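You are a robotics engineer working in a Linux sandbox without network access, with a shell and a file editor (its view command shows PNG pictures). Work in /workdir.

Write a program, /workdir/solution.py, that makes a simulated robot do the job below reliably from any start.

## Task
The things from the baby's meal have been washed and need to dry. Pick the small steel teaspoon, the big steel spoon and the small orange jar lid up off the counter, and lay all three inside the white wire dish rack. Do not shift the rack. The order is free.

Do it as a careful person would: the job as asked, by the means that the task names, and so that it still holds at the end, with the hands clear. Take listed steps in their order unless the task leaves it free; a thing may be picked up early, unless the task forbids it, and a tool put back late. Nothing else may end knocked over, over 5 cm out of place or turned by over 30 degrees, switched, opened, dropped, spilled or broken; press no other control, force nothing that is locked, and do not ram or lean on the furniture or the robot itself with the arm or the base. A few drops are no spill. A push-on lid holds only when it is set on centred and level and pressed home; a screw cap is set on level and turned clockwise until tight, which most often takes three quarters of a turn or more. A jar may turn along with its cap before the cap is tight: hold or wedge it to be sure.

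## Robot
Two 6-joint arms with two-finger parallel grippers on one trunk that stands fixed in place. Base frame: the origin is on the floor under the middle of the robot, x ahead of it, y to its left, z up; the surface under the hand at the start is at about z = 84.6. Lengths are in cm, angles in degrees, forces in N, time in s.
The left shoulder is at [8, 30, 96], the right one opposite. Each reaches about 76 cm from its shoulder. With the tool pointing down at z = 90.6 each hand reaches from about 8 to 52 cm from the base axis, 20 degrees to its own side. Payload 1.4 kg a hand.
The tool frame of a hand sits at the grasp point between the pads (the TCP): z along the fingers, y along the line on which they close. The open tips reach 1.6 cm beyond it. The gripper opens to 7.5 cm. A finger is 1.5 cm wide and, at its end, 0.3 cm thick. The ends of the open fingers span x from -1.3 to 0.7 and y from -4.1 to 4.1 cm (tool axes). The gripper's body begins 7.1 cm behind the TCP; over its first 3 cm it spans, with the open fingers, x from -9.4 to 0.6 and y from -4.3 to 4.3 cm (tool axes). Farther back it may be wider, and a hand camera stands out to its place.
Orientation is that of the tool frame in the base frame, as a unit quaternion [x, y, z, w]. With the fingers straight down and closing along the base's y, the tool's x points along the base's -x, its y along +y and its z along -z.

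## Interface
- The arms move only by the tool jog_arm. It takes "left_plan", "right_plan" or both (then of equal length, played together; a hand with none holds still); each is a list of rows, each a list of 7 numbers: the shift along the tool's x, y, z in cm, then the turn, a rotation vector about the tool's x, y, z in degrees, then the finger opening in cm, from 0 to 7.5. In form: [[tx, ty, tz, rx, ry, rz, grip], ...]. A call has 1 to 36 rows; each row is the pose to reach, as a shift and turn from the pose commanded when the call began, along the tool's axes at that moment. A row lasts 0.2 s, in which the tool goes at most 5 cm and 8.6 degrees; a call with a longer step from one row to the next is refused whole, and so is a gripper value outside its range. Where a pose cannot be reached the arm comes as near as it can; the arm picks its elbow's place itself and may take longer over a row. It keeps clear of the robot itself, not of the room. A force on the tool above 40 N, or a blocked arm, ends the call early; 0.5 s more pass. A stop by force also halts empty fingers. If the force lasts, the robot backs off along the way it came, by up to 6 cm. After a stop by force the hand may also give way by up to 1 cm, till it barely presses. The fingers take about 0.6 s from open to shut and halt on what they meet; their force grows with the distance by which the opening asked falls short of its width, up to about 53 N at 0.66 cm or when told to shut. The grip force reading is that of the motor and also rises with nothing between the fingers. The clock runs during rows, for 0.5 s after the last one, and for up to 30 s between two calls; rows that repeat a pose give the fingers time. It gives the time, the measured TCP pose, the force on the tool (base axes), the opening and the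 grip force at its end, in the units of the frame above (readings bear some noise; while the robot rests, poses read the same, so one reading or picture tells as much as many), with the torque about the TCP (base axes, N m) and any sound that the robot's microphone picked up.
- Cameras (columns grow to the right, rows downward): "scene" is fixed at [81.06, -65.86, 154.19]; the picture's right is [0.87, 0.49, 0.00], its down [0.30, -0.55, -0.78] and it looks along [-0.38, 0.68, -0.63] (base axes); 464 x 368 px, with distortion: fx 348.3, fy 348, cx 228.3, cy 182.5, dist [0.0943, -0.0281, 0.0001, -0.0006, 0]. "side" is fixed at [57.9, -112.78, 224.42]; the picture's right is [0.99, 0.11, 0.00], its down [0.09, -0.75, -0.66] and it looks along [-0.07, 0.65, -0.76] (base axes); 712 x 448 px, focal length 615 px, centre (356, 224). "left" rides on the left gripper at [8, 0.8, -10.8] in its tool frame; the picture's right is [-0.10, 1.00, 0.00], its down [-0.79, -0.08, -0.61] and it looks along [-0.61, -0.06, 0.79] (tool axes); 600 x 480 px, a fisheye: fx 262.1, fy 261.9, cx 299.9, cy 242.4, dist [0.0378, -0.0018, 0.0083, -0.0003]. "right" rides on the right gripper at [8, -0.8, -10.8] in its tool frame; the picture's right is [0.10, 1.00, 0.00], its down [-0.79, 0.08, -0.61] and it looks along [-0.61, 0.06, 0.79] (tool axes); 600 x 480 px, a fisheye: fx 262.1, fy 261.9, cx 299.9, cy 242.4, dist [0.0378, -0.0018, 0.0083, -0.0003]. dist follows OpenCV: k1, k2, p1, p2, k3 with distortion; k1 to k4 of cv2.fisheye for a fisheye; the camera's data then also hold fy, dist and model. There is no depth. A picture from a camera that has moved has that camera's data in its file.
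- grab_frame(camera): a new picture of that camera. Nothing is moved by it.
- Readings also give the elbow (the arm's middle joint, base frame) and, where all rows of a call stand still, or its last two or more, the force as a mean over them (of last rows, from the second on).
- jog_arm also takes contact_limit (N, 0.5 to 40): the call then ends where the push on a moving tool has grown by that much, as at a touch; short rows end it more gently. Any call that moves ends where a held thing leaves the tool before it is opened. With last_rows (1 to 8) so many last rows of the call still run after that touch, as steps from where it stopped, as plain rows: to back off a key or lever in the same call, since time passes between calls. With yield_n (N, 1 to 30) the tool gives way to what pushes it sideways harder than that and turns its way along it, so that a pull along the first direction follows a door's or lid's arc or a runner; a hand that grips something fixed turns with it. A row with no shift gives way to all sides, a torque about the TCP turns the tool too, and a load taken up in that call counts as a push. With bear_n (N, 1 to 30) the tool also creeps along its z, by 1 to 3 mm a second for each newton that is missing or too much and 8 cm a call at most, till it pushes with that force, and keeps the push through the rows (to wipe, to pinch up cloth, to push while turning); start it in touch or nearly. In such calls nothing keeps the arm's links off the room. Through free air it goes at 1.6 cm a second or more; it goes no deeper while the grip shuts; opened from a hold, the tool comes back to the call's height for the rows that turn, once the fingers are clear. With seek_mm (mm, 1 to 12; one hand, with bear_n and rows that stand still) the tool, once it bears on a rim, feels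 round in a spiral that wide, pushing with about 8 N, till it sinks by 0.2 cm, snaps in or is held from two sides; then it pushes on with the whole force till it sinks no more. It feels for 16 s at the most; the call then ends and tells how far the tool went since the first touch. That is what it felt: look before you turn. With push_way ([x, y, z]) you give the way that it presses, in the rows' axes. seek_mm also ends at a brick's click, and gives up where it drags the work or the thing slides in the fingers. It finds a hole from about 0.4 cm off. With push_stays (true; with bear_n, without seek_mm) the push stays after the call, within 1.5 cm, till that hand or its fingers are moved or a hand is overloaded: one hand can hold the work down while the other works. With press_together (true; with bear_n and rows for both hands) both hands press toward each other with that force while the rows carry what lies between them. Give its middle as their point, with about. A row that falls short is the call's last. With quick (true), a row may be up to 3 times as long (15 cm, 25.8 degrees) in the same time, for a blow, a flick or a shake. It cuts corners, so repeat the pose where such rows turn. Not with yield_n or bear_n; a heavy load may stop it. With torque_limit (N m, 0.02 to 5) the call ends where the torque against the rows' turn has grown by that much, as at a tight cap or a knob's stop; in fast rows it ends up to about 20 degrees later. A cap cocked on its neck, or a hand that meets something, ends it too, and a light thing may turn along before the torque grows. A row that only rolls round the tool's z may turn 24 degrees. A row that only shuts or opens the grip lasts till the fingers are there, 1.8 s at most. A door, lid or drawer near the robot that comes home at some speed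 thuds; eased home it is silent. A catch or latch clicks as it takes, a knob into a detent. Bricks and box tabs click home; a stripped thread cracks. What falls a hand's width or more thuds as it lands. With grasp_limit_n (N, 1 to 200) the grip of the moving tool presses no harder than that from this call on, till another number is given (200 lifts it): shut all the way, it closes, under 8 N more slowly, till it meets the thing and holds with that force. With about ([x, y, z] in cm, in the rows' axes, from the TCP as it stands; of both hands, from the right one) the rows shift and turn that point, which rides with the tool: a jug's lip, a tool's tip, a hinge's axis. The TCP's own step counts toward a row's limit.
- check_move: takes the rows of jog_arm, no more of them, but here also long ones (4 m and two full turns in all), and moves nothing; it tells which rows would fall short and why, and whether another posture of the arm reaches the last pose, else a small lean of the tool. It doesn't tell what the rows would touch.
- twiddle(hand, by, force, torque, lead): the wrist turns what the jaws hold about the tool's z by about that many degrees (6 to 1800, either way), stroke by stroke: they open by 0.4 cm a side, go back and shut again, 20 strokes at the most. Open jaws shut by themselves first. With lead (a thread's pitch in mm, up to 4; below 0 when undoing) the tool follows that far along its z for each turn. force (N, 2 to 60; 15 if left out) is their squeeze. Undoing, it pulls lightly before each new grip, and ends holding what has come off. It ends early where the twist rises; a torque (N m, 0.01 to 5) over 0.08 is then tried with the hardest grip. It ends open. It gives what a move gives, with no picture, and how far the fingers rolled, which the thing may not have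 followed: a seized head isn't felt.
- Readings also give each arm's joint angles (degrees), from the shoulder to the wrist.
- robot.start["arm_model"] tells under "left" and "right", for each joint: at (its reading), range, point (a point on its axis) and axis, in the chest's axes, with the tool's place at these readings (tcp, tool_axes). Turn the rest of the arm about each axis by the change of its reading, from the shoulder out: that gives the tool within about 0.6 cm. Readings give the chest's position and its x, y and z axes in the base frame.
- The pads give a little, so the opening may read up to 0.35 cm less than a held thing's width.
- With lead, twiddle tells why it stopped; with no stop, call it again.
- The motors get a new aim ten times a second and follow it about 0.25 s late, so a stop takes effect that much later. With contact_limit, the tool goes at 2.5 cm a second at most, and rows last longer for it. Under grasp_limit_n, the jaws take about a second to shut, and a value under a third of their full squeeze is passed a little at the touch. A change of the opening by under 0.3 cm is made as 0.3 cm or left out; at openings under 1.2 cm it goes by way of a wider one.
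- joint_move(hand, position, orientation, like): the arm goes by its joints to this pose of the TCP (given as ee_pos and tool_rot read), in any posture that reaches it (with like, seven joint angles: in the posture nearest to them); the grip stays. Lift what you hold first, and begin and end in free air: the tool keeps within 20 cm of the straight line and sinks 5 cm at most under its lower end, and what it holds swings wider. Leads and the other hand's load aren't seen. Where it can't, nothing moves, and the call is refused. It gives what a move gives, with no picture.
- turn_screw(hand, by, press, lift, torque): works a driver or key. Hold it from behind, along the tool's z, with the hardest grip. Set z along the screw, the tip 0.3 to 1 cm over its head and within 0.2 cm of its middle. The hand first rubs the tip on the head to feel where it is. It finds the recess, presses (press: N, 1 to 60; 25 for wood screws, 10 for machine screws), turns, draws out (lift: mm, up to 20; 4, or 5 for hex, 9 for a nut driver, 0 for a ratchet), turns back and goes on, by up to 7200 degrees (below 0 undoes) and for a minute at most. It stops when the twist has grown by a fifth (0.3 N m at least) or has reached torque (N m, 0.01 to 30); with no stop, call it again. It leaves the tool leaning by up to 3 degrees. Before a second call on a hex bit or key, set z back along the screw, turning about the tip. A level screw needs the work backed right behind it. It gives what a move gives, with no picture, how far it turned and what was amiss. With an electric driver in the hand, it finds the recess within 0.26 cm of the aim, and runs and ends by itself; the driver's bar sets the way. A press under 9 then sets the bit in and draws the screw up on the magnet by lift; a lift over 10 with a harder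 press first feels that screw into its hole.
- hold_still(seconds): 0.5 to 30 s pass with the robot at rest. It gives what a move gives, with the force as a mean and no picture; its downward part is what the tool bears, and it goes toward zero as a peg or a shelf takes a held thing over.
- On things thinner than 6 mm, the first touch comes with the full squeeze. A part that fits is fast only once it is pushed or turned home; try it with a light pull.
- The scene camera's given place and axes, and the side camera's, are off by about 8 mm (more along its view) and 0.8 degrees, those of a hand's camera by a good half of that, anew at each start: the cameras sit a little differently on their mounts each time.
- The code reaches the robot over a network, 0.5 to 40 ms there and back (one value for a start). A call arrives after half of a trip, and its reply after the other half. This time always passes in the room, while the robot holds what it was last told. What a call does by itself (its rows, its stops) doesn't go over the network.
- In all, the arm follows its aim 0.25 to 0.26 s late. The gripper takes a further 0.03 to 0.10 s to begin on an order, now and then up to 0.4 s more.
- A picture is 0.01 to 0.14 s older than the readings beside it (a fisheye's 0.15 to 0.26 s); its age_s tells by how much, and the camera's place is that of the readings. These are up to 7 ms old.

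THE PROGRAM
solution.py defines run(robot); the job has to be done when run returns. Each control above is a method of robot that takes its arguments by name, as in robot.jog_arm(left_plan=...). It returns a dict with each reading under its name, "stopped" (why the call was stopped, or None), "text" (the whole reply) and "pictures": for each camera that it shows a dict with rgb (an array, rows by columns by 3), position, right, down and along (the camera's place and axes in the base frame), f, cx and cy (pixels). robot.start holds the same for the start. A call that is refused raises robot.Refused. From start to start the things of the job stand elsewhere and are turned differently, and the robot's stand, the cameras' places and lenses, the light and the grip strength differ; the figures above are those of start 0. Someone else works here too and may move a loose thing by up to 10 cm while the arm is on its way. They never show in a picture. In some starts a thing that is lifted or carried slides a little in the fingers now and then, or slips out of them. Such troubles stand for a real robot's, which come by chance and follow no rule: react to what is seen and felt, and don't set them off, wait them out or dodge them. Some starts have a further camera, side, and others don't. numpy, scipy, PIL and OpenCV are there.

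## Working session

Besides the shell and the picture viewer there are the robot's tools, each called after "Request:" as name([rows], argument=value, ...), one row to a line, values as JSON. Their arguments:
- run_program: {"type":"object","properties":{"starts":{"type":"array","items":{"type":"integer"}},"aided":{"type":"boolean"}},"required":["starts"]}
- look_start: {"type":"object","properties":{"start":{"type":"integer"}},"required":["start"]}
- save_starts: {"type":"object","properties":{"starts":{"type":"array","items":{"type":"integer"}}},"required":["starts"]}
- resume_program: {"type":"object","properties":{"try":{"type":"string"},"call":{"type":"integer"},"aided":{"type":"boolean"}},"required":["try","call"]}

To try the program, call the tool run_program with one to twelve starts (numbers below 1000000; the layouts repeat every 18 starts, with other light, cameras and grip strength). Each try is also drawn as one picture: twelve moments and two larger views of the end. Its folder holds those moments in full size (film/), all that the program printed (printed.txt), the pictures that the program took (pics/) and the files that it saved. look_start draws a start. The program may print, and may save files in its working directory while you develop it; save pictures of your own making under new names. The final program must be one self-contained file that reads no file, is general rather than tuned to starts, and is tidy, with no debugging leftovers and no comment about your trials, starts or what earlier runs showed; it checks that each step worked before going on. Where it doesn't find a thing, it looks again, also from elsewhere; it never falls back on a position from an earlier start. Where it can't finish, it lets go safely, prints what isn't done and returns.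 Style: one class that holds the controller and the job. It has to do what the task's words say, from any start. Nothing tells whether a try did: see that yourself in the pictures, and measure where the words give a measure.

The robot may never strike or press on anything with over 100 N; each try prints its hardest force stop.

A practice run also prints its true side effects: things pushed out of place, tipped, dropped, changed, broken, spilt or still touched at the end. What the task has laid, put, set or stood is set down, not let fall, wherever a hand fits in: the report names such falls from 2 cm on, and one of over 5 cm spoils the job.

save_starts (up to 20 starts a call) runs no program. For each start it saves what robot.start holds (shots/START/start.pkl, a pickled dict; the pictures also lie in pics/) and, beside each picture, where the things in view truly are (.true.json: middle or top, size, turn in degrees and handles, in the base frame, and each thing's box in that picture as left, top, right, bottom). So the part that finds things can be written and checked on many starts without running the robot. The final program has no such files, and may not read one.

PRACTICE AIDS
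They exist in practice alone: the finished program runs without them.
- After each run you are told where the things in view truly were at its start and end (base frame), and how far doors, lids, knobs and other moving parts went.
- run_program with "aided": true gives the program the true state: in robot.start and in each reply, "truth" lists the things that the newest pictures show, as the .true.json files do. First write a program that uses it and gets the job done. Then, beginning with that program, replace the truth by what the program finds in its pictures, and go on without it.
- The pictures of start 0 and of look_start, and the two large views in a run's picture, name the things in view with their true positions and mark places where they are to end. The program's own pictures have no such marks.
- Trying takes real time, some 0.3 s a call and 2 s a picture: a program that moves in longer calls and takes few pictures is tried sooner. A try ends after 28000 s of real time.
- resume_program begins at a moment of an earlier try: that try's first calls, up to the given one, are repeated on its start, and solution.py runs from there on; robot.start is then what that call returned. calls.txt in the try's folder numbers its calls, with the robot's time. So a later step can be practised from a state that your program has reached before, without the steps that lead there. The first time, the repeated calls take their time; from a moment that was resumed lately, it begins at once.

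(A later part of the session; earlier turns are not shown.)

```bash
cd /workdir && cat src/80_job.py
```

```text
# ---------------------------------------------------------------- the job

COUNTER_HEIGHT = 85.0
ORDER = ("spoon", "teaspoon", "lid")
GRIP_FORCE = {"spoon": 28, "teaspoon": 28, "lid": 18}
HELD_WIDTH = {"spoon": (0.08, 1.6), "teaspoon": (0.06, 1.3), "lid": (4.2, 5.6)}
DEAD_BAND = np.array([0.18, 0.7, 0.5, 0.25, 0.25, 0.32])
FAST, SLOW, CREEP = 3.2, 1.6, 0.6
HOVER = 2.4
FOUND, TRACKED = 0.42, 0.3
MOST_TROUBLES, MOST_PICKS, MOST_SEARCHES = 30, 12, 3
# spread of the errors: the rack's pose, then for each arm its root's place and its joints' offsets
ERROR_SPREAD = np.r_[1.3, 1.3, 1.0, 0.3, 0.3, 0.9, np.tile([0.7, 0.7, 0.7, 1, 1, 2.2, 2.2, 2.2, 2.2], 2)]
# hand poses in the base frame: x, y, height over the counter, yaw, tilt and lean
PARKED = {"right": (36, -36, 30, -5, 55, 0), "left": (34, 42, 27, 0, 55, 0)}
# pairs of poses from which to search the counter
OVER_COUNTER = ((("right", (42, -27, 17, 5, 12, 0)), ("right", (46, -12, 17, 25, 21, 0))),
                (("right", (47, -14, 17, 70, 10, -18)), ("right", (46, -30, 19, -20, 15, 0))),
                (("left", (46, 36, 19, -20, 15, 0)), ("left", (46, 4, 19, -60, 25, 10))))


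class DishRackJob:
    """Drives both arms and does the job. A step that goes wrong raises RuntimeError and is taken up anew."""

    def __init__(self, robot):
        self.robot, self.reading = robot, robot.start
        self.rng = np.random.default_rng(0)
        self.arms = {name: self.new_arm(name, k) for k, name in enumerate(("right", "left"))}
        self.rack = self.error = self.covariance = self.watcher = self.counter = self.counter_views = None
        self.things = {}
        self.doubted, self.set_down, self.hard_to_see = set(), set(), set()
        self.picks, self.refusals, self.vain_searches = (dict.fromkeys(ORDER, 0) for _ in range(3))
        self.kept_free = np.zeros((0, 3))

    def new_arm(self, name, index):
        points = np.array(self.reading["arm_model"][name]["point"])
        arm = SimpleNamespace(
            name=name, told_root=pose(place=np.r_[points[0, :2], points[1, 2]] + self.reading["chest position"]),
            errors=np.r_[0:6, 6 + 9 * index:15 + 9 * index], width=self.reading[name + "_gripper_width"],
            load=None, held=None, goal=None, berth=None, parked=False)
        arm.opening = min(arm.width, 7.5)
        arm.command = arm.seen_at = self.joints(arm)
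        arm.lens = self.picture(name)
        arm.mount = inv(forward(arm.told_root, arm.command)) @ arm.lens.eye
        arm.lens.free = cv2.erode(open_pixels(arm.lens, arm.mount, 0), disc(61), borderValue=0)
        return arm

    # ------------------------------------------------------------ moving

    def joints(self, arm):
        swing, shoulder, _, elbow, pitch, yaw, roll = self.reading[arm.name + "_joint angles"]
        mirror = -1 if arm.name == "left" else 1
        return np.array([mirror * swing, shoulder, elbow, pitch, mirror * (90 - yaw), mirror * roll])

    def follow(self, arm, postures, pace, rest=2, **options):
        """Goes through the postures, each joint's command leading by what its friction takes."""
        here = self.joints(arm)
        lead = np.clip(arm.command - here, -4 * DEAD_BAND, 4 * DEAD_BAND)
        commands = [here + lead]
        for q in postures:
            way = np.sign(q - here) * (np.abs(q - here) > 0.07)
            lead = np.where(way == 0, lead, way * np.maximum(way * lead, 0.7 * DEAD_BAND))
            step = to_six(inv(forward(arm.told_root, commands[-1])) @ forward(arm.told_root, q + lead))
            count = int(max(norm(step[:3]), norm(step[3:]) / 2, np.abs(q - here).max() / 2) / pace) + 1
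            commands += list(np.linspace(commands[-1], q + lead, count + 1)[1:])
            here = q
        commands += commands[-1:] * rest
        for first in range(0, len(commands) - 1, 36):
            self.jog(arm, np.array(commands[first:first + 37]), **options)

    def jog(self, arm, commands, **options):
        poses = forward(arm.told_root, commands)
        rows = np.c_[to_six(inv(poses[0]) @ poses[1:]), np.full(len(poses) - 1, arm.opening)]
        self.reading = self.robot.jog_arm(**{arm.name + "_plan": rows.tolist()}, **options)
        stopped = self.reading["stopped"]
        arm.command = self.joints(arm) if stopped else commands[-1]
        arm.width, arm.parked = self.reading[arm.name + "_gripper_width"], False
        if arm.load and not self.holds(arm, arm.load.name):
            raise RuntimeError(f"the {self.unload(arm)} slipped out of the hand")
        if stopped:
            raise RuntimeError(f"the {arm.name} arm was stopped: {stopped}")

    def holds(self, arm, name):
        low, high = HELD_WIDTH[name]
        return low < arm.width < high and self.reading[arm.name + "_grasp_force"] > 3

    def unload(self, arm):
        """Notes that the held thing now lies under the hand, and gives its name."""
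        shape, arm.load, place = arm.load, None, self.tool(arm) @ arm.held
        spot = spot_of(place) * [1, 1, shape is not LID]
        self.things[shape.name] = SimpleNamespace(shape=shape, place=flat(spot, ground_at(place)))
        return shape.name

    def grip(self, arm, opening, force=200, sink=0.0):
        arm.opening = opening
        self.follow(arm, [self.above(arm, self.tool(arm), -sink)], CREEP, rest=8, grasp_limit_n=force)

    def tool(self, arm):
        return tool_at(arm, self.joints(arm))

    def miss(self, arm, q):
        """How far the tool is from a posture's pose; its height counts for less."""
        tool, wanted = self.tool(arm), tool_at(arm, q)
        return max(norm((tool - wanted)[:3, 3] * [1, 1, 0.25]), norm(to_six(inv(tool) @ wanted)[3:]) / 12)

    def settle(self, arm, q, within):
        for _ in range(4):
            if self.miss(arm, q) > within:
                self.follow(arm, [q], SLOW)
        if self.miss(arm, q) > 1:
            raise RuntimeError(f"the {arm.name} hand does not get to its place")

    def lower(self, arm, tool, press):
        """Creeps down to a pose and by press beyond it; gives how far above the pose the tool stays."""
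        for _ in range(2):
            self.follow(arm, [self.above(arm, tool, -press)], CREEP)
            left = (self.tool(arm) - tool)[2, 3]
            if not 0.3 - press / 2 < left < 1.2:
                break
        return left

    def above(self, arm, tool, height=HOVER):
        """The posture from which the shoulder alone lowers the tool by height to the given pose."""
        return joints_for(arm, tool) + SHOULDER_UP * np.degrees(height / norm((tool - arm.root)[:2, 3]))

    def rise(self, arm):
        others, off_counter = self.obstacles(), arm.load and self.counter and not ground_at(self.tool(arm))
        if sweep(arm, self.joints(arm), others)[1] < CRUISE_HEIGHT - 1.5:
            open_ground = counter_goal(self.counter, arm.load) if off_counter else None
            self.follow(arm, way_up(arm, self.joints(arm), others, open_ground), SLOW)

    def travel(self, arm, q):
        """Goes through free air to a posture, with the other arm out of the way."""
        for other in self.arms.values():
            if other is not arm:
                self.park(other)
        self.rise(arm)
        self.follow(arm, way_across(arm, self.joints(arm), q, self.obstacles()), FAST)

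    def park(self, arm):
        if not arm.parked:
            self.rise(arm)
            self.follow(arm, way_across(arm, self.joints(arm), self.posture(arm, PARKED[arm.name]), self.obstacles()), FAST)
            arm.parked = True

    def posture(self, arm, numbers):
        x, y, height, *angles = numbers
        tool = pose(hand_rotation(*angles), (x, y, self.rack[2, 3] + height))
        return np.clip(inverse(arm.told_root, tool), JOINT_LOW + 4, JOINT_HIGH)

    def obstacles(self, *besides):
        """Points on all that the hand has to keep off, but for the rack and the things named."""
        points = [moved(thing.place, skin(thing.shape.balls)) for name, thing in self.things.items() if name not in besides]
        if self.counter:
            points.append(moved(self.counter.frame, self.counter.clutter))
        return cKDTree(np.vstack([self.kept_free, *points]))

    # ------------------------------------------------------------ seeing

    def picture(self, camera):
        return read_view(self.robot.grab_frame(camera=camera)["pictures"][camera])

    def locate_rack(self):
        """Finds the rack with a fixed camera, and starts the arms' error model from that."""
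        for camera in ("scene", "side") if "side" in self.robot.start["pictures"] else ("scene",):
            view = self.picture(camera)
            fit = find_rack(view, COUNTER_HEIGHT)
            if fit:
                rack = view.eye @ inv(fit.eye)
                self.rack, self.watcher = flat(spot_of(rack), rack[2, 3]), SimpleNamespace(name=camera, eye=fit.eye)
                self.covariance = np.diag(ERROR_SPREAD ** 2)
                self.set_error(np.zeros(len(ERROR_SPREAD)))
                return
        raise RuntimeError("the dish rack does not show")

    def watch_rack(self):
        """Raises if the fixed camera shows the rack at a new place, after carrying all over to its new frame."""
        view = self.picture(self.watcher.name)
        fit = find_rack(view, self.rack[2, 3])
        if fit is None or fit.count < 1.25 * snap_to_wires(view, whiteness(view), self.watcher.eye).count:
            return
        change, self.watcher.eye = flat(spot_of(fit.eye @ inv(self.watcher.eye))), fit.eye
        self.set_error(np.r_[to_six(change @ from_six(self.error[:6])), self.error[6:]])
        self.covariance[:6, :6] += np.diag(ERROR_SPREAD[:6] ** 2) / 4
        for name, thing in self.things.items():
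            if not self.in_rack(name):
                thing.place = change @ thing.place
        if self.counter:
            self.counter.frame = change @ self.counter.frame
        raise RuntimeError("the dish rack has been moved")

    def set_error(self, error):
        self.error = error
        for arm in self.arms.values():
            own = error[arm.errors]
            arm.root, arm.offset = from_six(own[:6]) @ inv(self.rack) @ arm.told_root @ pose(place=own[6:9]), own[9:]

    def look(self, arm):
        """A hand camera's view. Where the rack shows in it, a Kalman step corrects the arm's errors."""
        view, q, error = self.picture(arm.name), self.joints(arm), self.error
        view.free = open_pixels(view, arm.mount, arm.width)
        eyes = []
        for nudge in np.r_[1e-3 * np.eye(len(error)), [0 * error]]:
            self.set_error(error + nudge)
            eyes.append(self.tool(arm) @ arm.mount)
        view.eye = eyes.pop()
        slope = to_six(inv(view.eye) @ np.array(eyes)).T / 1e-3
        drift = np.zeros(len(error))
        drift[arm.errors[6:]] = np.repeat([0.2, 0.45], [3, 6]) * min(0.4 + norm(q - arm.seen_at) / 60, 1)
        covariance = self.covariance + np.diag(drift ** 2)
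        expected = slope @ covariance @ slope.T
        fit = register(view, expected, self.rng)
        view.registered = fit is not None
        if fit:
            noise = inv(fit.information + 0.1 * np.eye(6)) + np.diag(np.repeat([0.03, 0.1], 3) ** 2)
            gain = covariance @ slope.T @ inv(expected + noise)
            self.set_error(error + gain @ to_six(inv(view.eye) @ fit.eye))
            self.covariance, arm.seen_at, view.eye = covariance - gain @ slope @ covariance, q, fit.eye
        return prepare(view)

    def look_from(self, hand, numbers):
        arm = self.arms[hand]
        self.rise(arm)
        arm.opening = 0
        self.travel(arm, self.posture(arm, numbers))
        return self.look(arm)

    def look_at(self, points, arms, views_before=()):
        """A view of some points by the arm that is best placed for it."""
        others, eyes = self.obstacles(), [view.eye for view in views_before]
        arm, (_, q) = min(((arm, vantage(arm, points, others, self.rng, eyes)) for arm in arms),
                          key=lambda item: item[1][0] + 0.4 * item[0].parked)
        self.rise(arm)
        arm.opening = 0
        self.travel(arm, q)
        return self.look(arm)

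    def view_pairs(self):
        """Pairs of views: first of where the doubted things are thought to be, then all about, with their middles."""
        def around(points):
            first = self.look_at(points, self.arms.values())
            return [first, self.look_at(points, self.arms.values(), [first])]

        for name in ORDER[::-1]:
            if name in self.doubted and name in self.things:
                yield around(middles_of(self.things[name])), None
        for k, pair in enumerate(OVER_COUNTER):
            views = [self.look_from(hand, numbers) for hand, numbers in pair]
            if k == 0:
                self.counter_views = views
            yield views, moved(inv(self.rack), [(numbers[0] + 5, numbers[1], 0) for _, numbers in pair]).mean(0)[:2]
            yield around(grid([-12, 0, 12], [-9, 9], [RACK_FLOOR])), np.zeros(2)

    def alone(self, name, views):
        """The views with the other known things blanked out; the lid tells itself by its colour."""
        for other, thing in self.things.items():
            if name not in (other, "lid") and other not in self.doubted:
                views = [without(view, thing) for view in views]
        return views

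    def find(self, name, views, middle):
        """Looks for a thing in some views: round where it is thought to be, or round a given middle."""
        views, before, sightings = self.alone(name, views), self.things.get(name), []
        if middle is not None:
            sightings.append(search(name, views, middle, 34, self.rng))
        if before:
            sightings.append(search(name, views, before.place[:2, 3], 15, self.rng))
            sightings.append(track(name, views, before.place, np.array([1, 1, 14]), self.rng))
            sightings[-1].merit += FOUND - TRACKED
        if sightings and likeliest(sightings).merit > FOUND:
            self.things[name] = likeliest(sightings)
            self.doubted.discard(name)
            if not before or apart(self.things[name], before) > 1:
                self.hard_to_see.discard(name)

    def survey(self):
        """Looks for the things whose place is in doubt, and maps the counter round them."""
        self.counter_views = None
        for views, middle in self.view_pairs():
            for name in [name for name in ORDER if name in self.doubted]:
                self.find(name, views, middle)
            if not self.doubted:
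                break
        for name in self.doubted:
            self.things.pop(name, None)
            self.vain_searches[name] += 1
        self.doubted.clear()
        if self.counter_views and not all(map(self.in_rack, self.things)):
            known = np.vstack([middles_of(thing) for thing in self.things.values()])
            self.counter = map_counter(self.counter_views, known, self.rack[0, :3])

    def confirm(self, name, view):
        """A thing's pose as the hand sees it from just above; raises if it is not there any more."""
        views, before = self.alone(name, [view]), self.things[name]
        near = track(name, views, before.place, np.array([0.6, 0.6, 3]), self.rng, least_contrast=0.33)
        other = search(name, views, before.place[:2, 3], 12, self.rng)
        seen = other if other.merit > max(near.merit + FOUND - TRACKED, FOUND) else near
        if seen.merit > TRACKED and apart(seen, near) < (3 if name in self.hard_to_see else 1.5):
            self.things[name] = seen
            return ranged(views[0], seen.place, self.rng) if name == "lid" and not view.registered else seen.place
        if name not in self.hard_to_see:
            self.hard_to_see.add(name)
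            raise RuntimeError(f"the {name} does not show where it was")
        return before.place

    # ------------------------------------------------------------ handling

    def options(self, name, others):
        """Ways to do a thing's next move, the simpler ones first, each with the berth in the rack it leads to."""
        def option(cost, arm, plan, goal, berth):
            return SimpleNamespace(cost=cost, arm=arm, plan=plan, goal=goal, berth=berth)

        thing = self.things[name]
        rack, delay = rack_goal(thing.shape), 0.15 * min(self.picks[name], 4)
        near, far = sorted(self.arms.values(), key=lambda arm: norm((thing.place - arm.root)[:2, 3]))
        for arm in (near, far) if norm((thing.place - far.root)[:2, 3]) < REACH else (near,):
            plan, cost = plan_direct(arm, thing, rack, others, self.rng)
            yield option(cost + 0.2 * (arm is far), arm, plan, rack, plan[BERTH])
        if not self.counter:
            return
        counter = counter_goal(self.counter, thing.shape)
        for second in far, near:
            plan, onward, cost = plan_relay(near, second, thing, counter, others, self.rng)
            if plan is not None:
                yield option(cost + 0.25 + delay + 0.3 * (second is near), near, plan, counter, onward[BERTH])
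        if name != "lid" and not self.in_rack(name) and outside_rack(thing.place[:3, 3]) < 4:
            plan, cost = plan_rake(near, thing, counter, others, self.rng)
            yield option(cost + 0.8 + delay, near, plan, None, None)

    def choose(self, name, others):
        """The cheapest way to carry a thing; the search goes on for as long as all are risky."""
        found = []
        for good_enough in (1.0, 1.5, 2.2, np.inf):
            for option in self.options(name, others):
                found.append(option)
                if option.cost < 0.45:
                    break
            best = min(found, key=lambda option: option.cost)
            if best.cost < good_enough:
                return best

    def come_over(self, arm, tool, others):
        """Goes to where the way down to a pose begins, and makes sure of the hand's and the rack's place."""
        opening, top = arm.opening, way_up(arm, self.above(arm, tool), others)[-1]
        self.travel(arm, top)
        self.watch_rack()
        if not self.look(arm).registered and (ground_at(tool) or not arm.load):
            self.look_at(tool[None, :3, 3], [arm])
            arm.opening = opening
            self.travel(arm, top)

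    def handle(self, name):
        """Picks a thing up, or rakes it clear of the rack where it cannot be gripped as it lies."""
        if name == "lid":
            self.kept_free = np.zeros((0, 3))
        chosen = self.choose(name, self.obstacles(name))
        if chosen.cost > 5:
            self.refusals[name] += 1
            raise RuntimeError(f"there is no safe way to take the {name}")
        self.picks[name] += 1
        tool = self.approach(name, chosen)
        if chosen.goal:
            self.pick(name, chosen, tool)
        else:
            self.rake(chosen, tool)

    def approach(self, name, chosen):
        """Goes just above a thing and looks at it again from there; gives the tool's pose for taking hold."""
        arm, thing, others = chosen.arm, self.things[name], self.obstacles(name)
        change = np.eye(4)

        def target():
            return change @ flat(chosen.plan[SPOT], chosen.plan[HEIGHT]) @ grasp_pose(thing.shape, chosen.plan[HOLD])

        self.rise(arm)
        arm.opening = arm.width = PICK_OPENING[name]
        self.come_over(arm, target(), others)
        if chosen.goal:
            chosen.plan = adjusted(lambda plans: carry_cost(arm, thing.shape, chosen.goal, plans, others),
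                                   chosen.plan, search_step(thing.shape), self.rng)
        self.follow(arm, way_up(arm, self.above(arm, target()), others)[::-1], SLOW)
        for _ in range(2):
            change = self.confirm(name, self.look(arm)) @ inv(thing.place)
            off = self.miss(arm, self.above(arm, target()))
            self.settle(arm, self.above(arm, target()), 0.2)
            if off < 0.8:
                break
        return target()

    def pick(self, name, chosen, tool):
        arm = chosen.arm
        landed = self.lower(arm, tool, 0.3) < 0.9
        if landed:
            tip_rise = abs(tool[2, 1]) * (PICK_OPENING[name] - HELD_WIDTH[name][0]) / 2
            self.grip(arm, 0, GRIP_FORCE[name], sink=0 if self.in_rack(name) else tip_rise)
        if not (landed and self.holds(arm, name)):
            self.grip(arm, PICK_OPENING[name], sink=-0.5)
            self.follow(arm, [self.above(arm, tool)], SLOW)
            raise RuntimeError(f"the fingers missed the {name}")
        self.set_down.discard(name)
        self.hard_to_see.discard(name)
        arm.load, arm.goal, arm.berth = self.things.pop(name).shape, chosen.goal, chosen.plan[BERTH]
        arm.held = inv(grasp_pose(arm.load, chosen.plan[HOLD]))
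        self.rise(arm)

    def rake(self, chosen, tool):
        arm, shift = chosen.arm, chosen.plan[BERTH][:3] - chosen.plan[SPOT]
        self.lower(arm, tool, 0.1)
        drawn = pose(place=np.linspace(0, shift, 6)[1:]) @ tool
        self.follow(arm, [*joints_for(arm, drawn), self.above(arm, drawn[-2])], CREEP)
        self.rise(arm)

    def lay(self, arm):
        """Carries the held thing to its berth, sets it down and lets go of it."""
        shape, others, grasp = arm.load, self.obstacles(), inv(arm.held)
        berth, arm.berth, step = arm.berth, None, search_step(shape)[BERTH]

        def cost(berths):
            return arm.goal.cost(berths[:, :3]) + berth_cost(arm, shape, berths, grasp, others)

        def target():
            return berth_pose(shape, berth, grasp) @ grasp

        if berth is None:
            arm.goal = counter_goal(self.counter, shape) if self.counter else arm.goal
            berth, _ = cheapest(cost, random_berths(arm.goal, 7000, self.rng), step, self.rng)
        self.come_over(arm, target(), others)
        berth = adjusted(cost, berth, step, self.rng)
        self.follow(arm, way_up(arm, self.above(arm, target()), others)[::-1], SLOW)
        self.look(arm)
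        self.settle(arm, self.above(arm, target()), 0.25)
        if self.lower(arm, target(), 0) > 2:
            raise RuntimeError(f"the {shape.name} does not get down to its place")
        self.set_down.add(self.unload(arm))
        self.grip(arm, RELEASE_OPENING[shape.name])
        if self.in_rack(shape.name):
            self.doubted.update(filter(self.in_rack, ORDER))
        self.follow(arm, [self.above(arm, target())], CREEP)
        self.rise(arm)

    def in_rack(self, name):
        return name in self.things and min(self.things[name].place[2, 3], ground_at(self.things[name].place)) > 1

    def step(self):
        """Does what is due next, and tells whether there was anything."""
        loaded = [arm for arm in self.arms.values() if arm.load]
        due = [name for name in ORDER if name in self.things and not (self.in_rack(name) and name in self.set_down)
               and self.picks[name] + 4 * self.refusals[name] < MOST_PICKS]
        if not (loaded or due):
            self.doubted.update(name for name in ORDER if name not in self.things and self.vain_searches[name] < MOST_SEARCHES)
        if self.watcher is None:
            self.begin()
        elif loaded:
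            self.lay(loaded[0])
        elif self.doubted:
            self.survey()
        elif due:
            name = min(due, key=self.refusals.get)
            if "lid" in due and name != "lid" and not len(self.kept_free):
                self.keep_seat_free()
            self.doubted.add(name)
            self.handle(name)
        else:
            return False
        return True

    def keep_seat_free(self):
        """Marks the lid's place in the rack, so that no spoon is laid there."""
        berth = self.choose("lid", self.obstacles(*ORDER)).berth
        self.kept_free = moved(flat(berth[:3], RACK_FLOOR), grid(range(-2, 3), range(-3, 4), [0.5, 1.5, 2.5]))

    def begin(self):
        """Lifts the hands, finds the rack and measures where the hand cameras sit."""
        for arm in self.arms.values():
            start = forward(arm.told_root, self.joints(arm))[:3, 3]
            heights = np.linspace(start[2], max(start[2], COUNTER_HEIGHT + 19), 7)[1:]
            tilts = np.interp(heights - COUNTER_HEIGHT, [5, 12, 19], [0, 3, 14])
            tools = pose(hand_rotation(0, tilts), grid([start[0]], [start[1]], heights))
            self.follow(arm, np.clip(inverse(arm.told_root, tools), JOINT_LOW, JOINT_HIGH), FAST)
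        self.rack = pose(place=(0, 0, COUNTER_HEIGHT))
        for arm in self.arms.values():
            arm.opening, views = 7.5, []
            for aside, higher in (0, 0), (12, 2), (-12, 4), (6, 8), (-20, 12):
                self.follow(arm, [self.posture(arm, np.add(PARKED[arm.name], (0, 0, higher, aside, 0, 0)))], FAST)
                views.append(self.picture(arm.name))
                shift = mount_shift(views[-3:], arm.mount, arm.width)
                if shift is not None:
                    arm.mount = pose(place=shift) @ arm.mount
                    break
            arm.parked = True
        self.locate_rack()

    def finish(self):
        """Sets down what is still held, right where it is, and takes the hands away."""
        for arm in self.arms.values():
            if arm.load:
                tool = self.tool(arm)
                height = lowest(moved_balls(tool @ arm.held, SHAPES[arm.load].balls)) - ground_at(tool)
                with suppress(RuntimeError):
                    self.follow(arm, [joints_for(arm, pose(place=(0, 0, -height)) @ tool)], CREEP, contact_limit=20)
                arm.load = None
                self.grip(arm, arm.width + 1.2)
            self.park(arm)

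    def persist(self, action, most_troubles):
        """Repeats an action until it tells that nothing is left to do, or has gone wrong too often."""
        for _ in range(most_troubles):
            try:
                while action():
                    pass
                return
            except (RuntimeError, self.robot.Refused) as trouble:
                print(trouble)

    def run(self):
        self.persist(self.step, MOST_TROUBLES)
        if self.watcher:
            self.persist(self.finish, 3)
        for name in ORDER:
            if not self.in_rack(name):
                print(f"not done: the {name} is not in the rack")


def run(robot):
    DishRackJob(robot).run()
```

```bash
cd /workdir && cat src/10_geom.py src/20_rack.py src/30_things.py
```

```text
"""Lays the teaspoon, the big spoon and the orange jar lid in the wire dish rack.

The rack's wires are the common reference: every picture is registered on them, which gives
the counter's plane and the true pose of a hand. Unless said otherwise, places are in the rack's
frame (x along it, y across it, z up from the counter), lengths in cm and angles in degrees.
"""
from contextlib import suppress
from types import SimpleNamespace

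import cv2
import numpy as np
from numpy.linalg import inv, norm
from scipy.spatial import cKDTree
from scipy.spatial.transform import Rotation

# ---------------------------------------------------------------- geometry


def unit(v):
    return v / (norm(v, axis=-1, keepdims=True) + 1e-12)


def pose(rotation=np.eye(3), place=(0, 0, 0)):
    """A 4 x 4 transform, or a stack of them."""
    rotation, place = np.asarray(rotation, float), np.asarray(place, float)
    out = np.zeros(np.broadcast_shapes(rotation.shape[:-2], place.shape[:-1]) + (4, 4))
    out[..., :3, :3], out[..., :3, 3], out[..., 3, 3] = rotation, place, 1
    return out


def turn(axis, angle):
    """Rotation matrices about the axis 0, 1 or 2."""
    angle = np.radians(angle)
    i, j = (axis + 1) % 3, (axis + 2) % 3
    out = np.zeros(np.shape(angle) + (3, 3))
    out[..., axis, axis] = 1
    out[..., i, i] = out[..., j, j] = np.cos(angle)
    out[..., j, i], out[..., i, j] = np.sin(angle), -np.sin(angle)
    return out


def from_six(six):
    """The transform for a shift and a rotation vector."""
    six = np.asarray(six, float)
    return pose(Rotation.from_rotvec(six[..., 3:], degrees=True).as_matrix(), six[..., :3])


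def to_six(transform):
    vector = Rotation.from_matrix(transform[..., :3, :3]).as_rotvec(degrees=True)
    return np.concatenate([transform[..., :3, 3], vector], -1)


def flat(spot, height=0.0):
    """The transform of something that lies level at x, y and heading."""
    spot = np.asarray(spot, float)
    return pose(turn(2, spot[..., 2]), np.stack([spot[..., 0], spot[..., 1], 0 * spot[..., 0] + height], -1))


def spot_of(place):
    heading = np.degrees(np.arctan2(place[..., 1, 0], place[..., 0, 0]))
    return np.stack([place[..., 0, 3], place[..., 1, 3], heading], -1)


def moved(transform, points):
    """Rows of points under a transform, or under each of a stack."""
    return np.asarray(points) @ np.swapaxes(transform[..., :3, :3], -1, -2) + transform[..., None, :3, 3]


def grid(*axes):
    return np.stack(np.meshgrid(*axes, indexing="ij"), -1).reshape(-1, len(axes)).astype(float)


def climb(score, seeds, spread, rng, rounds=8, children=24, shrink=0.7):
    """Random local search from each seed at once; gives the peaks and their scores, best first."""
    best = np.array(seeds, float)
    for k in range(rounds):
        trial = best[:, None] + rng.normal(size=(len(best), children, best.shape[1])) * spread * shrink ** k
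        trial[:, 0] = best
        value = score(trial.reshape(-1, best.shape[1])).reshape(len(best), children)
        best = trial[np.arange(len(best)), value.argmax(1)]
    order = np.argsort(-value.max(1))
    return best[order], value.max(1)[order]


# ---------------------------------------------------------------- cameras


def read_view(picture):
    """A picture with its lens; eye is the camera's pose in the base frame as the robot tells it."""
    axes = np.c_[picture["right"], picture["down"], picture["along"]]
    rgb = np.asarray(picture["rgb"], np.float32) / 255
    return SimpleNamespace(
        rgb=rgb, eye=pose(Rotation.from_matrix(axes).as_matrix(), picture["position"]),
        focal=np.array([picture["f"], picture.get("fy", picture["f"])]),
        centre=np.array([picture["cx"], picture["cy"]]),
        dist=np.array(picture.get("dist", np.zeros(5)), float),
        fisheye=picture.get("model") == "fisheye", free=np.ones(rgb.shape[:2], np.float32))


def pixels(view, points):
    """Where points, given in the camera's frame, show in the picture."""
    x, y, z, k = points[..., 0], points[..., 1], points[..., 2], view.dist
    if view.fisheye:
        r = np.hypot(x, y) + 1e-9
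        angle = np.minimum(np.arctan2(r, z), 1.7)
        a2 = angle * angle
        gain = angle * (1 + a2 * (k[0] + a2 * (k[1] + a2 * (k[2] + a2 * k[3])))) / r
        u, v = x * gain, y * gain
    else:
        x, y = x / np.maximum(z, 1e-3), y / np.maximum(z, 1e-3)
        r2 = np.minimum(x * x + y * y, 1.0)
        gain = 1 + r2 * (k[0] + r2 * (k[1] + r2 * k[4]))
        u = x * gain + 2 * k[2] * x * y + k[3] * (r2 + 2 * x * x)
        v = y * gain + 2 * k[3] * x * y + k[2] * (r2 + 2 * y * y)
    return np.stack([u, v], -1) * view.focal + view.centre


def rays(view, uv):
    """The directions of pixels in the camera's frame."""
    flat_uv = ((np.asarray(uv, float) - view.centre) / view.focal).reshape(-1, 1, 2)
    undistort = cv2.fisheye.undistortPoints if view.fisheye else cv2.undistortPoints
    return unit(np.c_[undistort(flat_uv, np.eye(3), view.dist)[:, 0], np.ones(len(flat_uv))])


def project(view, points):
    return pixels(view, (points - view.eye[:3, 3]) @ view.eye[:3, :3])


def sample(image, uv):
    """The image's values at any array of pixel places; zero outside."""
    count = uv[..., 0].size
    places = np.zeros((-(-count // 1024) * 1024, 2), np.float32)
    places[:count] = np.clip(uv.reshape(-1, 2), -9, 9999)
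    out = cv2.remap(image, places.reshape(-1, 1024, 2), None, cv2.INTER_LINEAR)
    return out.reshape((-1,) + image.shape[2:])[:count].reshape(uv.shape[:-1] + image.shape[2:])


def blur(image, sigma):
    return cv2.GaussianBlur(image, (0, 0), sigma)


def disc(size):
    return cv2.getStructuringElement(cv2.MORPH_ELLIPSE, (size, size))


# ---------------------------------------------------------------- the rack

# half length, half width, height and wire radius of the three loops
LOOPS = ((18.65, 14.15, 12.15, 0.35), (18.47, 13.97, 7.28, 0.2), (18.11, 13.62, 2.15, 0.28))
CORNER = 1.9
CROSS_WIRES = np.r_[15.5, 12.5, np.arange(8.5, -16, -3)]
LONG_WIRES = (-7.95, -0.28, 8.98)
HOOP_SPAN, HOOP_TOP = (-0.5, 9.45), 9.4
RACK_FLOOR = 2.3


def rack_model():
    """Points along the rack's wires, with the wire's direction and radius at each."""
    parts = []

    def wire(a, b, count, radius):
        a, b = np.array(a, float), np.array(b, float)
        points = a + np.outer((np.arange(count) + 0.5) / count, b - a)
        parts.append(np.c_[points, np.tile([*unit(b - a), radius], (count, 1))])

    for x, y, z, radius in LOOPS:
        for s in (1, -1):
            wire((CORNER - x, s * y, z), (x - CORNER, s * y, z), 28, radius)
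            wire((s * x, CORNER - y, z), (s * x, y - CORNER, z), 24, radius)
            for t in (1, -1):
                arc = [(s * (x - CORNER + CORNER * np.cos(a)), t * (y - CORNER + CORNER * np.sin(a)), z)
                       for a in np.linspace(0, np.pi / 2, 5)]
                for a, b in zip(arc, arc[1:]):
                    wire(a, b, 1, radius)
    for x in CROSS_WIRES:
        wire((x, -12, 2.13), (x, 12, 2.13), 16, 0.18)
        for s in (1, -1):
            wire((x, s * 13.5, 3), (x, s * 14.1, 11.5), 6, 0.18)
    near, far = HOOP_SPAN
    for x in CROSS_WIRES[2:] + 0.4:
        wire((x, near + 1.5, HOOP_TOP), (x, far - 1.5, HOOP_TOP), 6, 0.16)
        wire((x, near, 2.5), (x, near + 0.4, 6.5), 3, 0.16)
        wire((x, far, 2.5), (x, far - 0.4, 6.5), 3, 0.16)
    for y in LONG_WIRES:
        wire((-17, y, 1.85), (17, y, 1.85), 26, 0.2)
    rows = np.vstack(parts)
    return SimpleNamespace(points=rows[:, :3], along=rows[:, 3:6], radius=rows[:, 6])


WIRES = rack_model()


def whiteness(view):
    white = np.sqrt(view.rgb.min(2))
    return white / np.percentile(white, 99)


def wire_likeness(view):
    """A map that is high on thin white lines and about zero on average."""
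    lines = cv2.morphologyEx(blur(whiteness(view), 0.6), cv2.MORPH_TOPHAT, disc(17 if view.fisheye else 7))
    lines = np.clip(lines, 0.03, 0.22) * view.free
    return (blur(lines, 1.8 if view.fisheye else 1.0) - blur(lines, 7)) * view.free


def wire_offsets(view, white, eye, reach):
    """For each model point: whether it is in view, whether a wire shows near it, and where."""
    local = moved(inv(eye), WIRES.points)
    uv = pixels(view, local)
    tangent = unit(pixels(view, local + 0.1 * WIRES.along @ eye[:3, :3]) - uv)
    normal = np.c_[-tangent[:, 1], tangent[:, 0]]
    half = WIRES.radius * view.focal[0] / norm(local, axis=1)
    steps = np.linspace(-reach, reach, int(reach * 8) + 1)

    def profile(side):
        return sample(white, uv[:, None] + (steps + side[:, None])[..., None] * normal[:, None])

    middle = (profile(0 * half) + profile(0.6 * half) + profile(-0.6 * half)) / 3
    left, right = profile(half + 1.5), profile(-half - 1.5)
    ridge = middle - (left + right) / 2
    rows, peak = np.arange(len(uv)), (ridge * np.exp(-0.5 * (steps / reach) ** 2)).argmax(1)
    for _ in range(3):
        peak = np.clip(peak, 1, len(steps) - 2)
        peak += np.argmax([ridge[rows, peak + k] for k in (-1, 0, 1)], 0) - 1
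    shown = sample(view.free, uv) > 0.99
    found = shown & (peak > 0) & (peak < len(steps) - 1)
    found &= ((middle - np.maximum(left, right))[rows, peak] > 0.04)
    found &= np.abs(left - right)[rows, peak] < 0.7 * ridge[rows, peak]
    return shown, found, uv + steps[peak, None] * normal, normal


def snap_to_wires(view, white, eye):
    """Refines a camera's pose on the wires; gives it with the share and count of points that fit."""
    for reach in np.array([3, 2.5, 2, 1.5, 1.5]) * (1.6 if view.fisheye else 1):
        shown, found, uv, normal = wire_offsets(view, white, eye, reach)
        if found.sum() < 30:
            return SimpleNamespace(eye=eye, share=0.0, count=0, information=np.zeros((6, 6)))
        nudged = eye @ from_six(np.r_[np.zeros((1, 6)), 1e-3 * np.eye(6)])
        miss = ((pixels(view, moved(inv(nudged), WIRES.points[found])) - uv[found]) * normal[found]).sum(-1)
        miss, slope, step = miss[0], (miss[1:] - miss[0]).T / 1e-3, np.zeros(6)
        for _ in range(5):
            weight = 1 / (1 + ((miss + slope @ step) / (reach / 4)) ** 2)
            information = slope.T @ (slope * weight[:, None])
            step = -np.linalg.solve(information + 0.3 * np.eye(6), slope.T @ (weight * miss))
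        eye = eye @ from_six(step)
    count = int((np.abs(miss + slope @ step) < (0.9 if view.fisheye else 0.6)).sum())
    return SimpleNamespace(eye=eye, share=count / shown.sum(), count=count, information=information)


def register(view, covariance, rng):
    """The camera's true pose near view.eye, found on the rack's wires; None if they do not show."""
    shown = sample(view.free, project(view, WIRES.points)) > 0.5
    if shown.sum() < 120:
        return None
    points = WIRES.points[shown][::max(1, shown.sum() // 220)]
    likeness, white = wire_likeness(view), whiteness(view)

    def score(six):
        local = moved(inv(view.eye @ from_six(six)), points).astype(np.float32)
        return sample(likeness, pixels(view, local)).sum(1)

    for count, width in ((1500, 1.0), (8000, 1.5), (20000, 1.5)):
        trial = rng.multivariate_normal(np.zeros(6), covariance, count) * width
        peaks, _ = climb(score, trial[np.argsort(-score(trial))[:count // 130]], np.repeat([0.35, 0.7], 3), rng,
                         rounds=10, children=40, shrink=0.85)
        fit = max((snap_to_wires(view, white, view.eye @ from_six(six)) for six in peaks[:6]), key=lambda f: f.count)
        fit = snap_to_wires(view, white, fit.eye)
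        as_expected = norm(to_six(inv(view.eye) @ fit.eye) / np.repeat([0.9, 1.8], 3)) < 1
        if fit.share > (0.27 if as_expected else 0.45) and fit.count > 70:
            return fit
    return None


def find_rack(view, counter):
    """Searches a fixed camera's picture for the rack; gives the fit of the camera's pose to it, or None."""
    cell, half = 0.5, 50
    xs, ys = np.arange(5, 110, cell), np.arange(-70, 80, cell)
    likeness, white = wire_likeness(view), whiteness(view)
    layers = []
    for z in (2.1, LOOPS[1][2], HOOP_TOP, LOOPS[0][2]):
        plan = sample(likeness, project(view, grid(xs, ys, [counter + z]))).reshape(len(xs), len(ys))
        layers.append((blur(plan, 0.7), WIRES.points[np.abs(WIRES.points[:, 2] - z) < 0.3]))
    guesses = []
    for heading in range(0, 360, 2):
        total = 0
        for plan, points in layers:
            stencil = np.zeros((2 * half + 1, 2 * half + 1), np.float32)
            cells = np.rint(points @ turn(2, heading).T / cell).astype(int) + half
            stencil[cells[:, 0], cells[:, 1]] = 1
            total = total + cv2.matchTemplate(plan, stencil, cv2.TM_CCORR)
        i, j = np.unravel_index(total.argmax(), total.shape)
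        guesses.append((total[i, j], xs[i + half], ys[j + half], heading))
    fits = [snap_to_wires(view, white, inv(flat([x, y, heading + flip], counter)) @ view.eye)
            for _, x, y, heading in sorted(guesses, reverse=True)[:6] for flip in (0, 180)]
    fit = snap_to_wires(view, white, max(fits, key=lambda f: f.count).eye)
    return fit if fit.share > 0.27 and fit.count > 200 else None


# ---------------------------------------------------------------- the things

LID_RADIUS, LID_HEIGHT = 2.35, 1.2
# the teaspoon's handle from its end to the neck: place, half width, height; the bowl lies toward +x
HANDLE = np.array([(-6.85, 0.1, 0.21), (-6.65, 0.36, 0.2), (-6.15, 0.48, 0.17), (-5, 0.46, 0.1), (-3, 0.41, 0.4),
                   (0, 0.25, 0.96), (2.2, 0.24, 1.23)])
BOWL_BALLS = np.array([(3.3, 0, 0.65), (4.6, 0.85, 0.65), (4.6, -0.85, 0.65), (4.6, 0, 0.6), (6.4, 0, 0.65)])
# face down, a spoon rests on the rim of its bowl with the handle in the air
FACE_DOWN = pose(turn(1, 5) @ turn(0, 180), (0, 0, 1.6))


def lid_shape():
    """The lid's outline as seen from -x (points, their directions and parts) and balls that fill it."""
    angle = np.r_[np.linspace(4, 86, 9), np.linspace(108, 176, 8), np.full(4, 97)]
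    height = np.tile(np.r_[np.full(17, 0.5), np.linspace(0.2, 0.8, 4)], 2)
    ring = turn(2, np.r_[angle, -angle])[:, :, 0]
    middles = np.r_[turn(2, np.arange(0, 360, 36))[:, :, 0] * 1.95, [[0, 0, 0]]] + [0, 0, 0.6]
    return SimpleNamespace(
        name="lid", scale=1, points=np.c_[ring[:, :2] * LID_RADIUS, height * LID_HEIGHT],
        along=ring @ turn(2, 90).T, parts=np.array([ring[:, 1] > 0, ring[:, 1] < 0], float),
        balls=np.c_[middles, np.full(11, 0.6)], to_rim=np.outer(height == 0.5, (0, 0, 0.47 * LID_HEIGHT)))


def spoon_shape(name, scale, face_down):
    """The same for a spoon, with the spine of its handle."""
    def handle(x):
        return np.c_[x, np.interp(x, HANDLE[:, 0], HANDLE[:, 1]), np.interp(x, HANDLE[:, 0], HANDLE[:, 2])]

    rest = FACE_DOWN if face_down else np.eye(4)
    cos, sin, _ = turn(2, np.linspace(155, 6, 14))[:, :, 0].T
    curves = [handle(np.r_[-6.83, -6.65, np.linspace(-6.25, 2.0, 18)]),
              np.c_[4.67 + 2.15 * cos, 1.42 * sin * (1 - 0.05 * cos), 0.97 - 0.05 * cos]]
    curves += [curve * [1, -1, 1] for curve in curves]
    points, along = np.vstack(curves), unit(np.vstack([np.gradient(curve, axis=0) for curve in curves]))
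    spine = moved(rest, handle(np.linspace(-6.7, 2.2, 9)) * [1, 0, 1])
    middles, radii = np.r_[spine, moved(rest, BOWL_BALLS)], np.repeat([0.3, 0.6], [len(spine), len(BOWL_BALLS)])
    return SimpleNamespace(
        name=name, scale=scale, spine=spine, points=moved(rest, points) * scale,
        along=along @ rest[:3, :3].T, parts=np.array([points[:, 0] > 2.3, points[:, 0] < 2.3], float),
        balls=np.c_[middles[:, :2], np.maximum(middles[:, 2], radii), radii] * scale)


LID = lid_shape()
# the ways in which each thing may lie
SHAPES = {"spoon": [spoon_shape("spoon", 1.35, face_down) for face_down in (False, True)],
          "teaspoon": [spoon_shape("teaspoon", 1.0, face_down) for face_down in (False, True)], "lid": [LID]}


def orangeness(rgb):
    red, green, blue = np.moveaxis(rgb + 0.015, -1, 0)
    return np.clip(np.log(red / np.sqrt(green * blue)), 0, 1.1)


def edge_field(rgb, orange):
    """Edge directions as doubled-angle vectors, of length one on a clear edge: of orange things, or of any."""
    image = blur(rgb, 0.8)
    image = orangeness(image + 0.4)[..., None] if orange else np.log(image + 0.25 * np.median(image) + 0.01)
    dy, dx = np.gradient(image, axis=(0, 1))
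    xx, yy, xy = (dx * dx).mean(2), (dy * dy).mean(2), (dx * dy).mean(2)
    power = xx + yy
    crest = np.sqrt(power / (cv2.dilate(power, disc(3)) + 1e-9))
    weight = crest / (power + (0.018 if orange else 0.045) ** 2)
    return np.dstack([(xx - yy) * weight, 2 * xy * weight]).astype(np.float32)


def doubled(direction):
    """The doubled-angle vector of the normal to a line with this direction."""
    x, y = np.moveaxis(unit(direction), -1, 0)
    return np.stack([y * y - x * x, -2 * x * y], -1)


def prepare(view):
    """Adds to a view, whose pose is known, what the search for things needs."""
    view.clear = view.free.copy()
    ends = [np.rint(project(view, WIRES.points + s * WIRES.along) * 8).astype(int).tolist() for s in (-0.8, 0.8)]
    widths = 2.2 * WIRES.radius * view.focal[0] / np.maximum(norm(WIRES.points - view.eye[:3, 3], axis=1), 2)
    ahead = (WIRES.points - view.eye[:3, 3]) @ view.eye[:3, 2] > 0.5
    for k in np.flatnonzero(ahead):
        cv2.line(view.clear, ends[0][k], ends[1][k], 0, int(widths[k] + (3 if view.fisheye else 1.5)), shift=3)
    view.edges = {orange: edge_field(view.rgb, orange) for orange in (False, True)}
    return view


def middles_of(thing):
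    return moved(thing.place, thing.shape.balls[:, :3])


def without(view, thing):
    """A copy of the view in which a known thing is blanked out."""
    clear, middles = view.clear.copy(), middles_of(thing)
    radii = (thing.shape.balls[:, 3] + 0.6) * view.focal[0] / np.maximum(norm(middles - view.eye[:3, 3], axis=1), 2)
    for uv, radius in zip(project(view, middles).astype(int).tolist(), radii):
        cv2.circle(clear, uv, int(radius + 1), 0, -1)
    return SimpleNamespace(**{**vars(view), "clear": clear})


def outline(shape, poses, eye):
    """The points of a thing's outline as seen from a place, and their directions, for a stack of poses."""
    middles = poses[:, :3, 3]
    if shape is LID:
        poses = pose(turn(2, np.degrees(np.arctan2(middles[:, 1] - eye[1], middles[:, 0] - eye[0]))), middles)
    points = moved(poses, shape.points)
    if shape is LID:
        far_side = ((points - middles[:, None]) * (points - eye))[..., :2].sum(-1)
        points = points + np.sign(far_side)[..., None] * shape.to_rim
    return points, shape.along @ np.swapaxes(poses[:, :3, :3], 1, 2)


def outline_score(shape, views, soft=0.0):
    """A function that tells, from 0 to 1, how well the views show the thing at each of some poses."""
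    maps = [np.dstack([view.edges[shape is LID] * view.clear[..., None], view.clear]) for view in views]
    if soft:
        maps = [blur(m, soft * (1 if view.fisheye else 0.4)) for m, view in zip(maps, views)]

    def score(poses):
        agreed = seen = orange = 0
        for view, field in zip(views, maps):
            points, along = outline(shape, poses, view.eye[:3, 3])
            if shape is LID:
                top = project(view, moved(poses, shape.balls[:, :3] * [0.85, 0.85, 1.5]))
                orange = orange + ((orangeness(sample(view.rgb, top)) > 0.55) * sample(view.clear, top)).mean(1)
            uv = project(view, points)
            found = sample(field, uv) * (1 if view.fisheye else 0.5)
            agreed = agreed + (found[..., :2] * doubled(project(view, points + 0.1 * along) - uv)).sum(-1)
            seen = seen + found[..., 2]
        parts = agreed @ shape.parts.T / np.maximum(seen @ shape.parts.T, 0.5 * shape.parts.sum(1))
        return (parts.mean(1) + parts.min(1)) / 2 * (np.minimum(0.3 + 3 * orange, 1) if shape is LID else 1)

    return score


def standing_out(shape, views, place):
    """From 0 to 1: how far a spoon's bowl and handle both differ from a plain ground round them."""
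    outward = shape.along @ turn(2, 90).T * np.sign(shape.points[:, 1:2]) * [1, 1, 0]
    probes = moved(place, np.stack([shape.points * [0.98, 0.5, 1], shape.points + 0.5 * outward, shape.points + 1.1 * outward]))
    odd, seen = np.zeros((2, 2, 3))
    for view in views:
        uv = project(view, probes)
        colour = np.log(sample(view.rgb, uv) + 0.02)
        weight = (sample(view.clear, uv) > 0.9) * (1 if view.fisheye else 0.5)
        for k, part in enumerate(shape.parts):
            ground = colour[1:][weight[1:] * part > 0]
            if len(ground) > 8:
                gap = colour - np.median(ground, 0)
                odd[k] += (np.clip(np.maximum(gap, -0.6 * gap).max(-1) / 0.2 - 0.7, 0, 1) * weight) @ part
                seen[k] += weight @ part
    share = odd / np.maximum(seen, 10)
    contrast = np.maximum(share[:, 0] - share[:, 1:].mean(1), 0)
    return (contrast.mean() + contrast.min()) / 2


def lying(shape, rows, height):
    """The poses of a thing from rows of x, y, heading and the roll of a spoon about its neck."""
    neck = pose(place=(0, 0, 0.96 * shape.scale))
    return flat(rows, height) @ neck @ pose(turn(0, np.clip(rows[..., 3], -22, 22))) @ inv(neck)


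def fit_outline(shape, views, seeds, height, rng, doubt, least_contrast=0.0):
    """The best sighting of a lying shape near any of the seeds: the shape, its place and a merit from 0 to 1."""
    scale = np.array([1, 1, 0, 0] if shape is LID else [1, 1, 7, 40])
    rough, fine = outline_score(shape, views, 2.0), outline_score(shape, views)
    spots, _ = climb(lambda s: rough(flat(s, height)) - doubt(s), seeds, 0.5 * scale[:3], rng, rounds=5, children=40, shrink=0.75)
    rows, merits = climb(lambda r: fine(lying(shape, r, height)) - doubt(r[:, :3]), np.c_[spots, 0 * spots[:, 0]][:12],
                         0.2 * scale, rng, rounds=9, children=30, shrink=0.8)
    if shape is not LID:
        contrast = [standing_out(shape, views, place) for place in lying(shape, rows, height)]
        merits = np.sqrt(np.maximum(merits, 0) * np.maximum(contrast, least_contrast))
    return SimpleNamespace(shape=shape, place=flat(rows[merits.argmax()] * (scale > 0), height), merit=merits.max())


def proposals(shape, view, low, high, height=0.0, count=10):
    """Likely places of a thing within a rectangle, by matching its outline on the view's plan."""
    cell, half = 0.25, 42
    xs, ys = (np.arange(a - half * cell, b + half * cell, cell / 2) for a, b in zip(low, high))
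    uv = project(view, grid(xs, ys, [height + 0.7])).reshape(len(xs), len(ys), 2)
    field = edge_field(sample(view.rgb, uv), shape is LID) * sample(view.clear, uv)[..., None]
    field = np.ascontiguousarray(blur(field, 2.5 if shape is LID else 1.3)[::2, ::2])
    best = heading_at = 0
    for heading in [0] if shape is LID else range(0, 360, 4):
        stencil = np.zeros((2 * half + 1, 2 * half + 1, 2), np.float32)
        cells = np.rint(shape.points @ turn(2, heading).T / cell).astype(int) + half
        stencil[cells[:, 0], cells[:, 1]] = (doubled((shape.along @ turn(2, heading).T)[:, 1::-1])
                                             * (1 + (shape is not LID) * shape.parts[0][:, None]))
        match = cv2.matchTemplate(field, stencil, cv2.TM_CCORR)
        heading_at, best = np.where(match > best, heading, heading_at), np.maximum(best, match)
    spots = []
    for _ in range(count):
        i, j = np.unravel_index(best.argmax(), best.shape)
        spots.append((xs[2 * (i + half)], ys[2 * (j + half)], heading_at[i, j]))
        cv2.circle(best, (int(j), int(i)), 14, -1, -1)
    return spots


def likeliest(sightings):
    return max(sightings, key=lambda sighting: sighting.merit)


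def search(name, views, middle, reach, rng):
    """The likeliest sighting of a thing within reach of a point, on the counter or in the rack."""
    def doubt(spots):
        return 0.1 * (norm(spots[:, :2] - middle, axis=1) / reach) ** 4

    inner = np.array(LOOPS[2][:2]) - 2
    low, high = middle - reach, middle + reach
    sightings = []
    for height, low, high in (0, low, high), (RACK_FLOOR, np.maximum(low, -inner), np.minimum(high, inner)):
        for shape in SHAPES[name] if (high - low).min() > 1 else ():
            seeds = [spot for view in views for spot in proposals(shape, view, low, high, height)]
            sightings.append(fit_outline(shape, views, seeds, height, rng, doubt))
            sightings[-1].merit -= 0.08 * ((outside_rack(sightings[-1].place[:3, 3]) < -1) != (height > 0))
    return likeliest(sightings)


def track(name, views, place, spread, rng, least_contrast=0.0):
    """The likeliest sighting of a thing near where it is thought to be."""
    def doubt(spots):
        return 0.015 * (((spots - spot_of(place)) / spread) ** 2).sum(1)

    seeds = spot_of(place) + rng.normal(size=(16, 3)) * spread * np.linspace(0, 1, 16)[:, None]
    return likeliest(fit_outline(shape, views, seeds, place[2, 3], rng, doubt, least_contrast) for shape in SHAPES[name])


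def ranged(view, place, rng):
    """The lid's pose, shifted along the line of sight until it shows at its true size."""
    sight, score = unit((place - view.eye)[:3, 3]), outline_score(LID, [view])

    def shifts(rows):
        return rows[:, :3] + rows[:, 3:] * sight

    rows, _ = climb(lambda r: score(pose(place=shifts(r)) @ place) - shifts(r) ** 2 @ [0.03, 0.03, 0.4],
                    grid([0], [0], [0], np.linspace(-1.2, 1.2, 7)), np.array([0.05, 0.05, 0.05, 0.3]), rng, shrink=0.8)
    return pose(place=shifts(rows)[0]) @ place


def apart(one, other):
    """How far any part of a thing lies from where it does in another sighting."""
    return norm(middles_of(one) - middles_of(other), axis=1).max()
```

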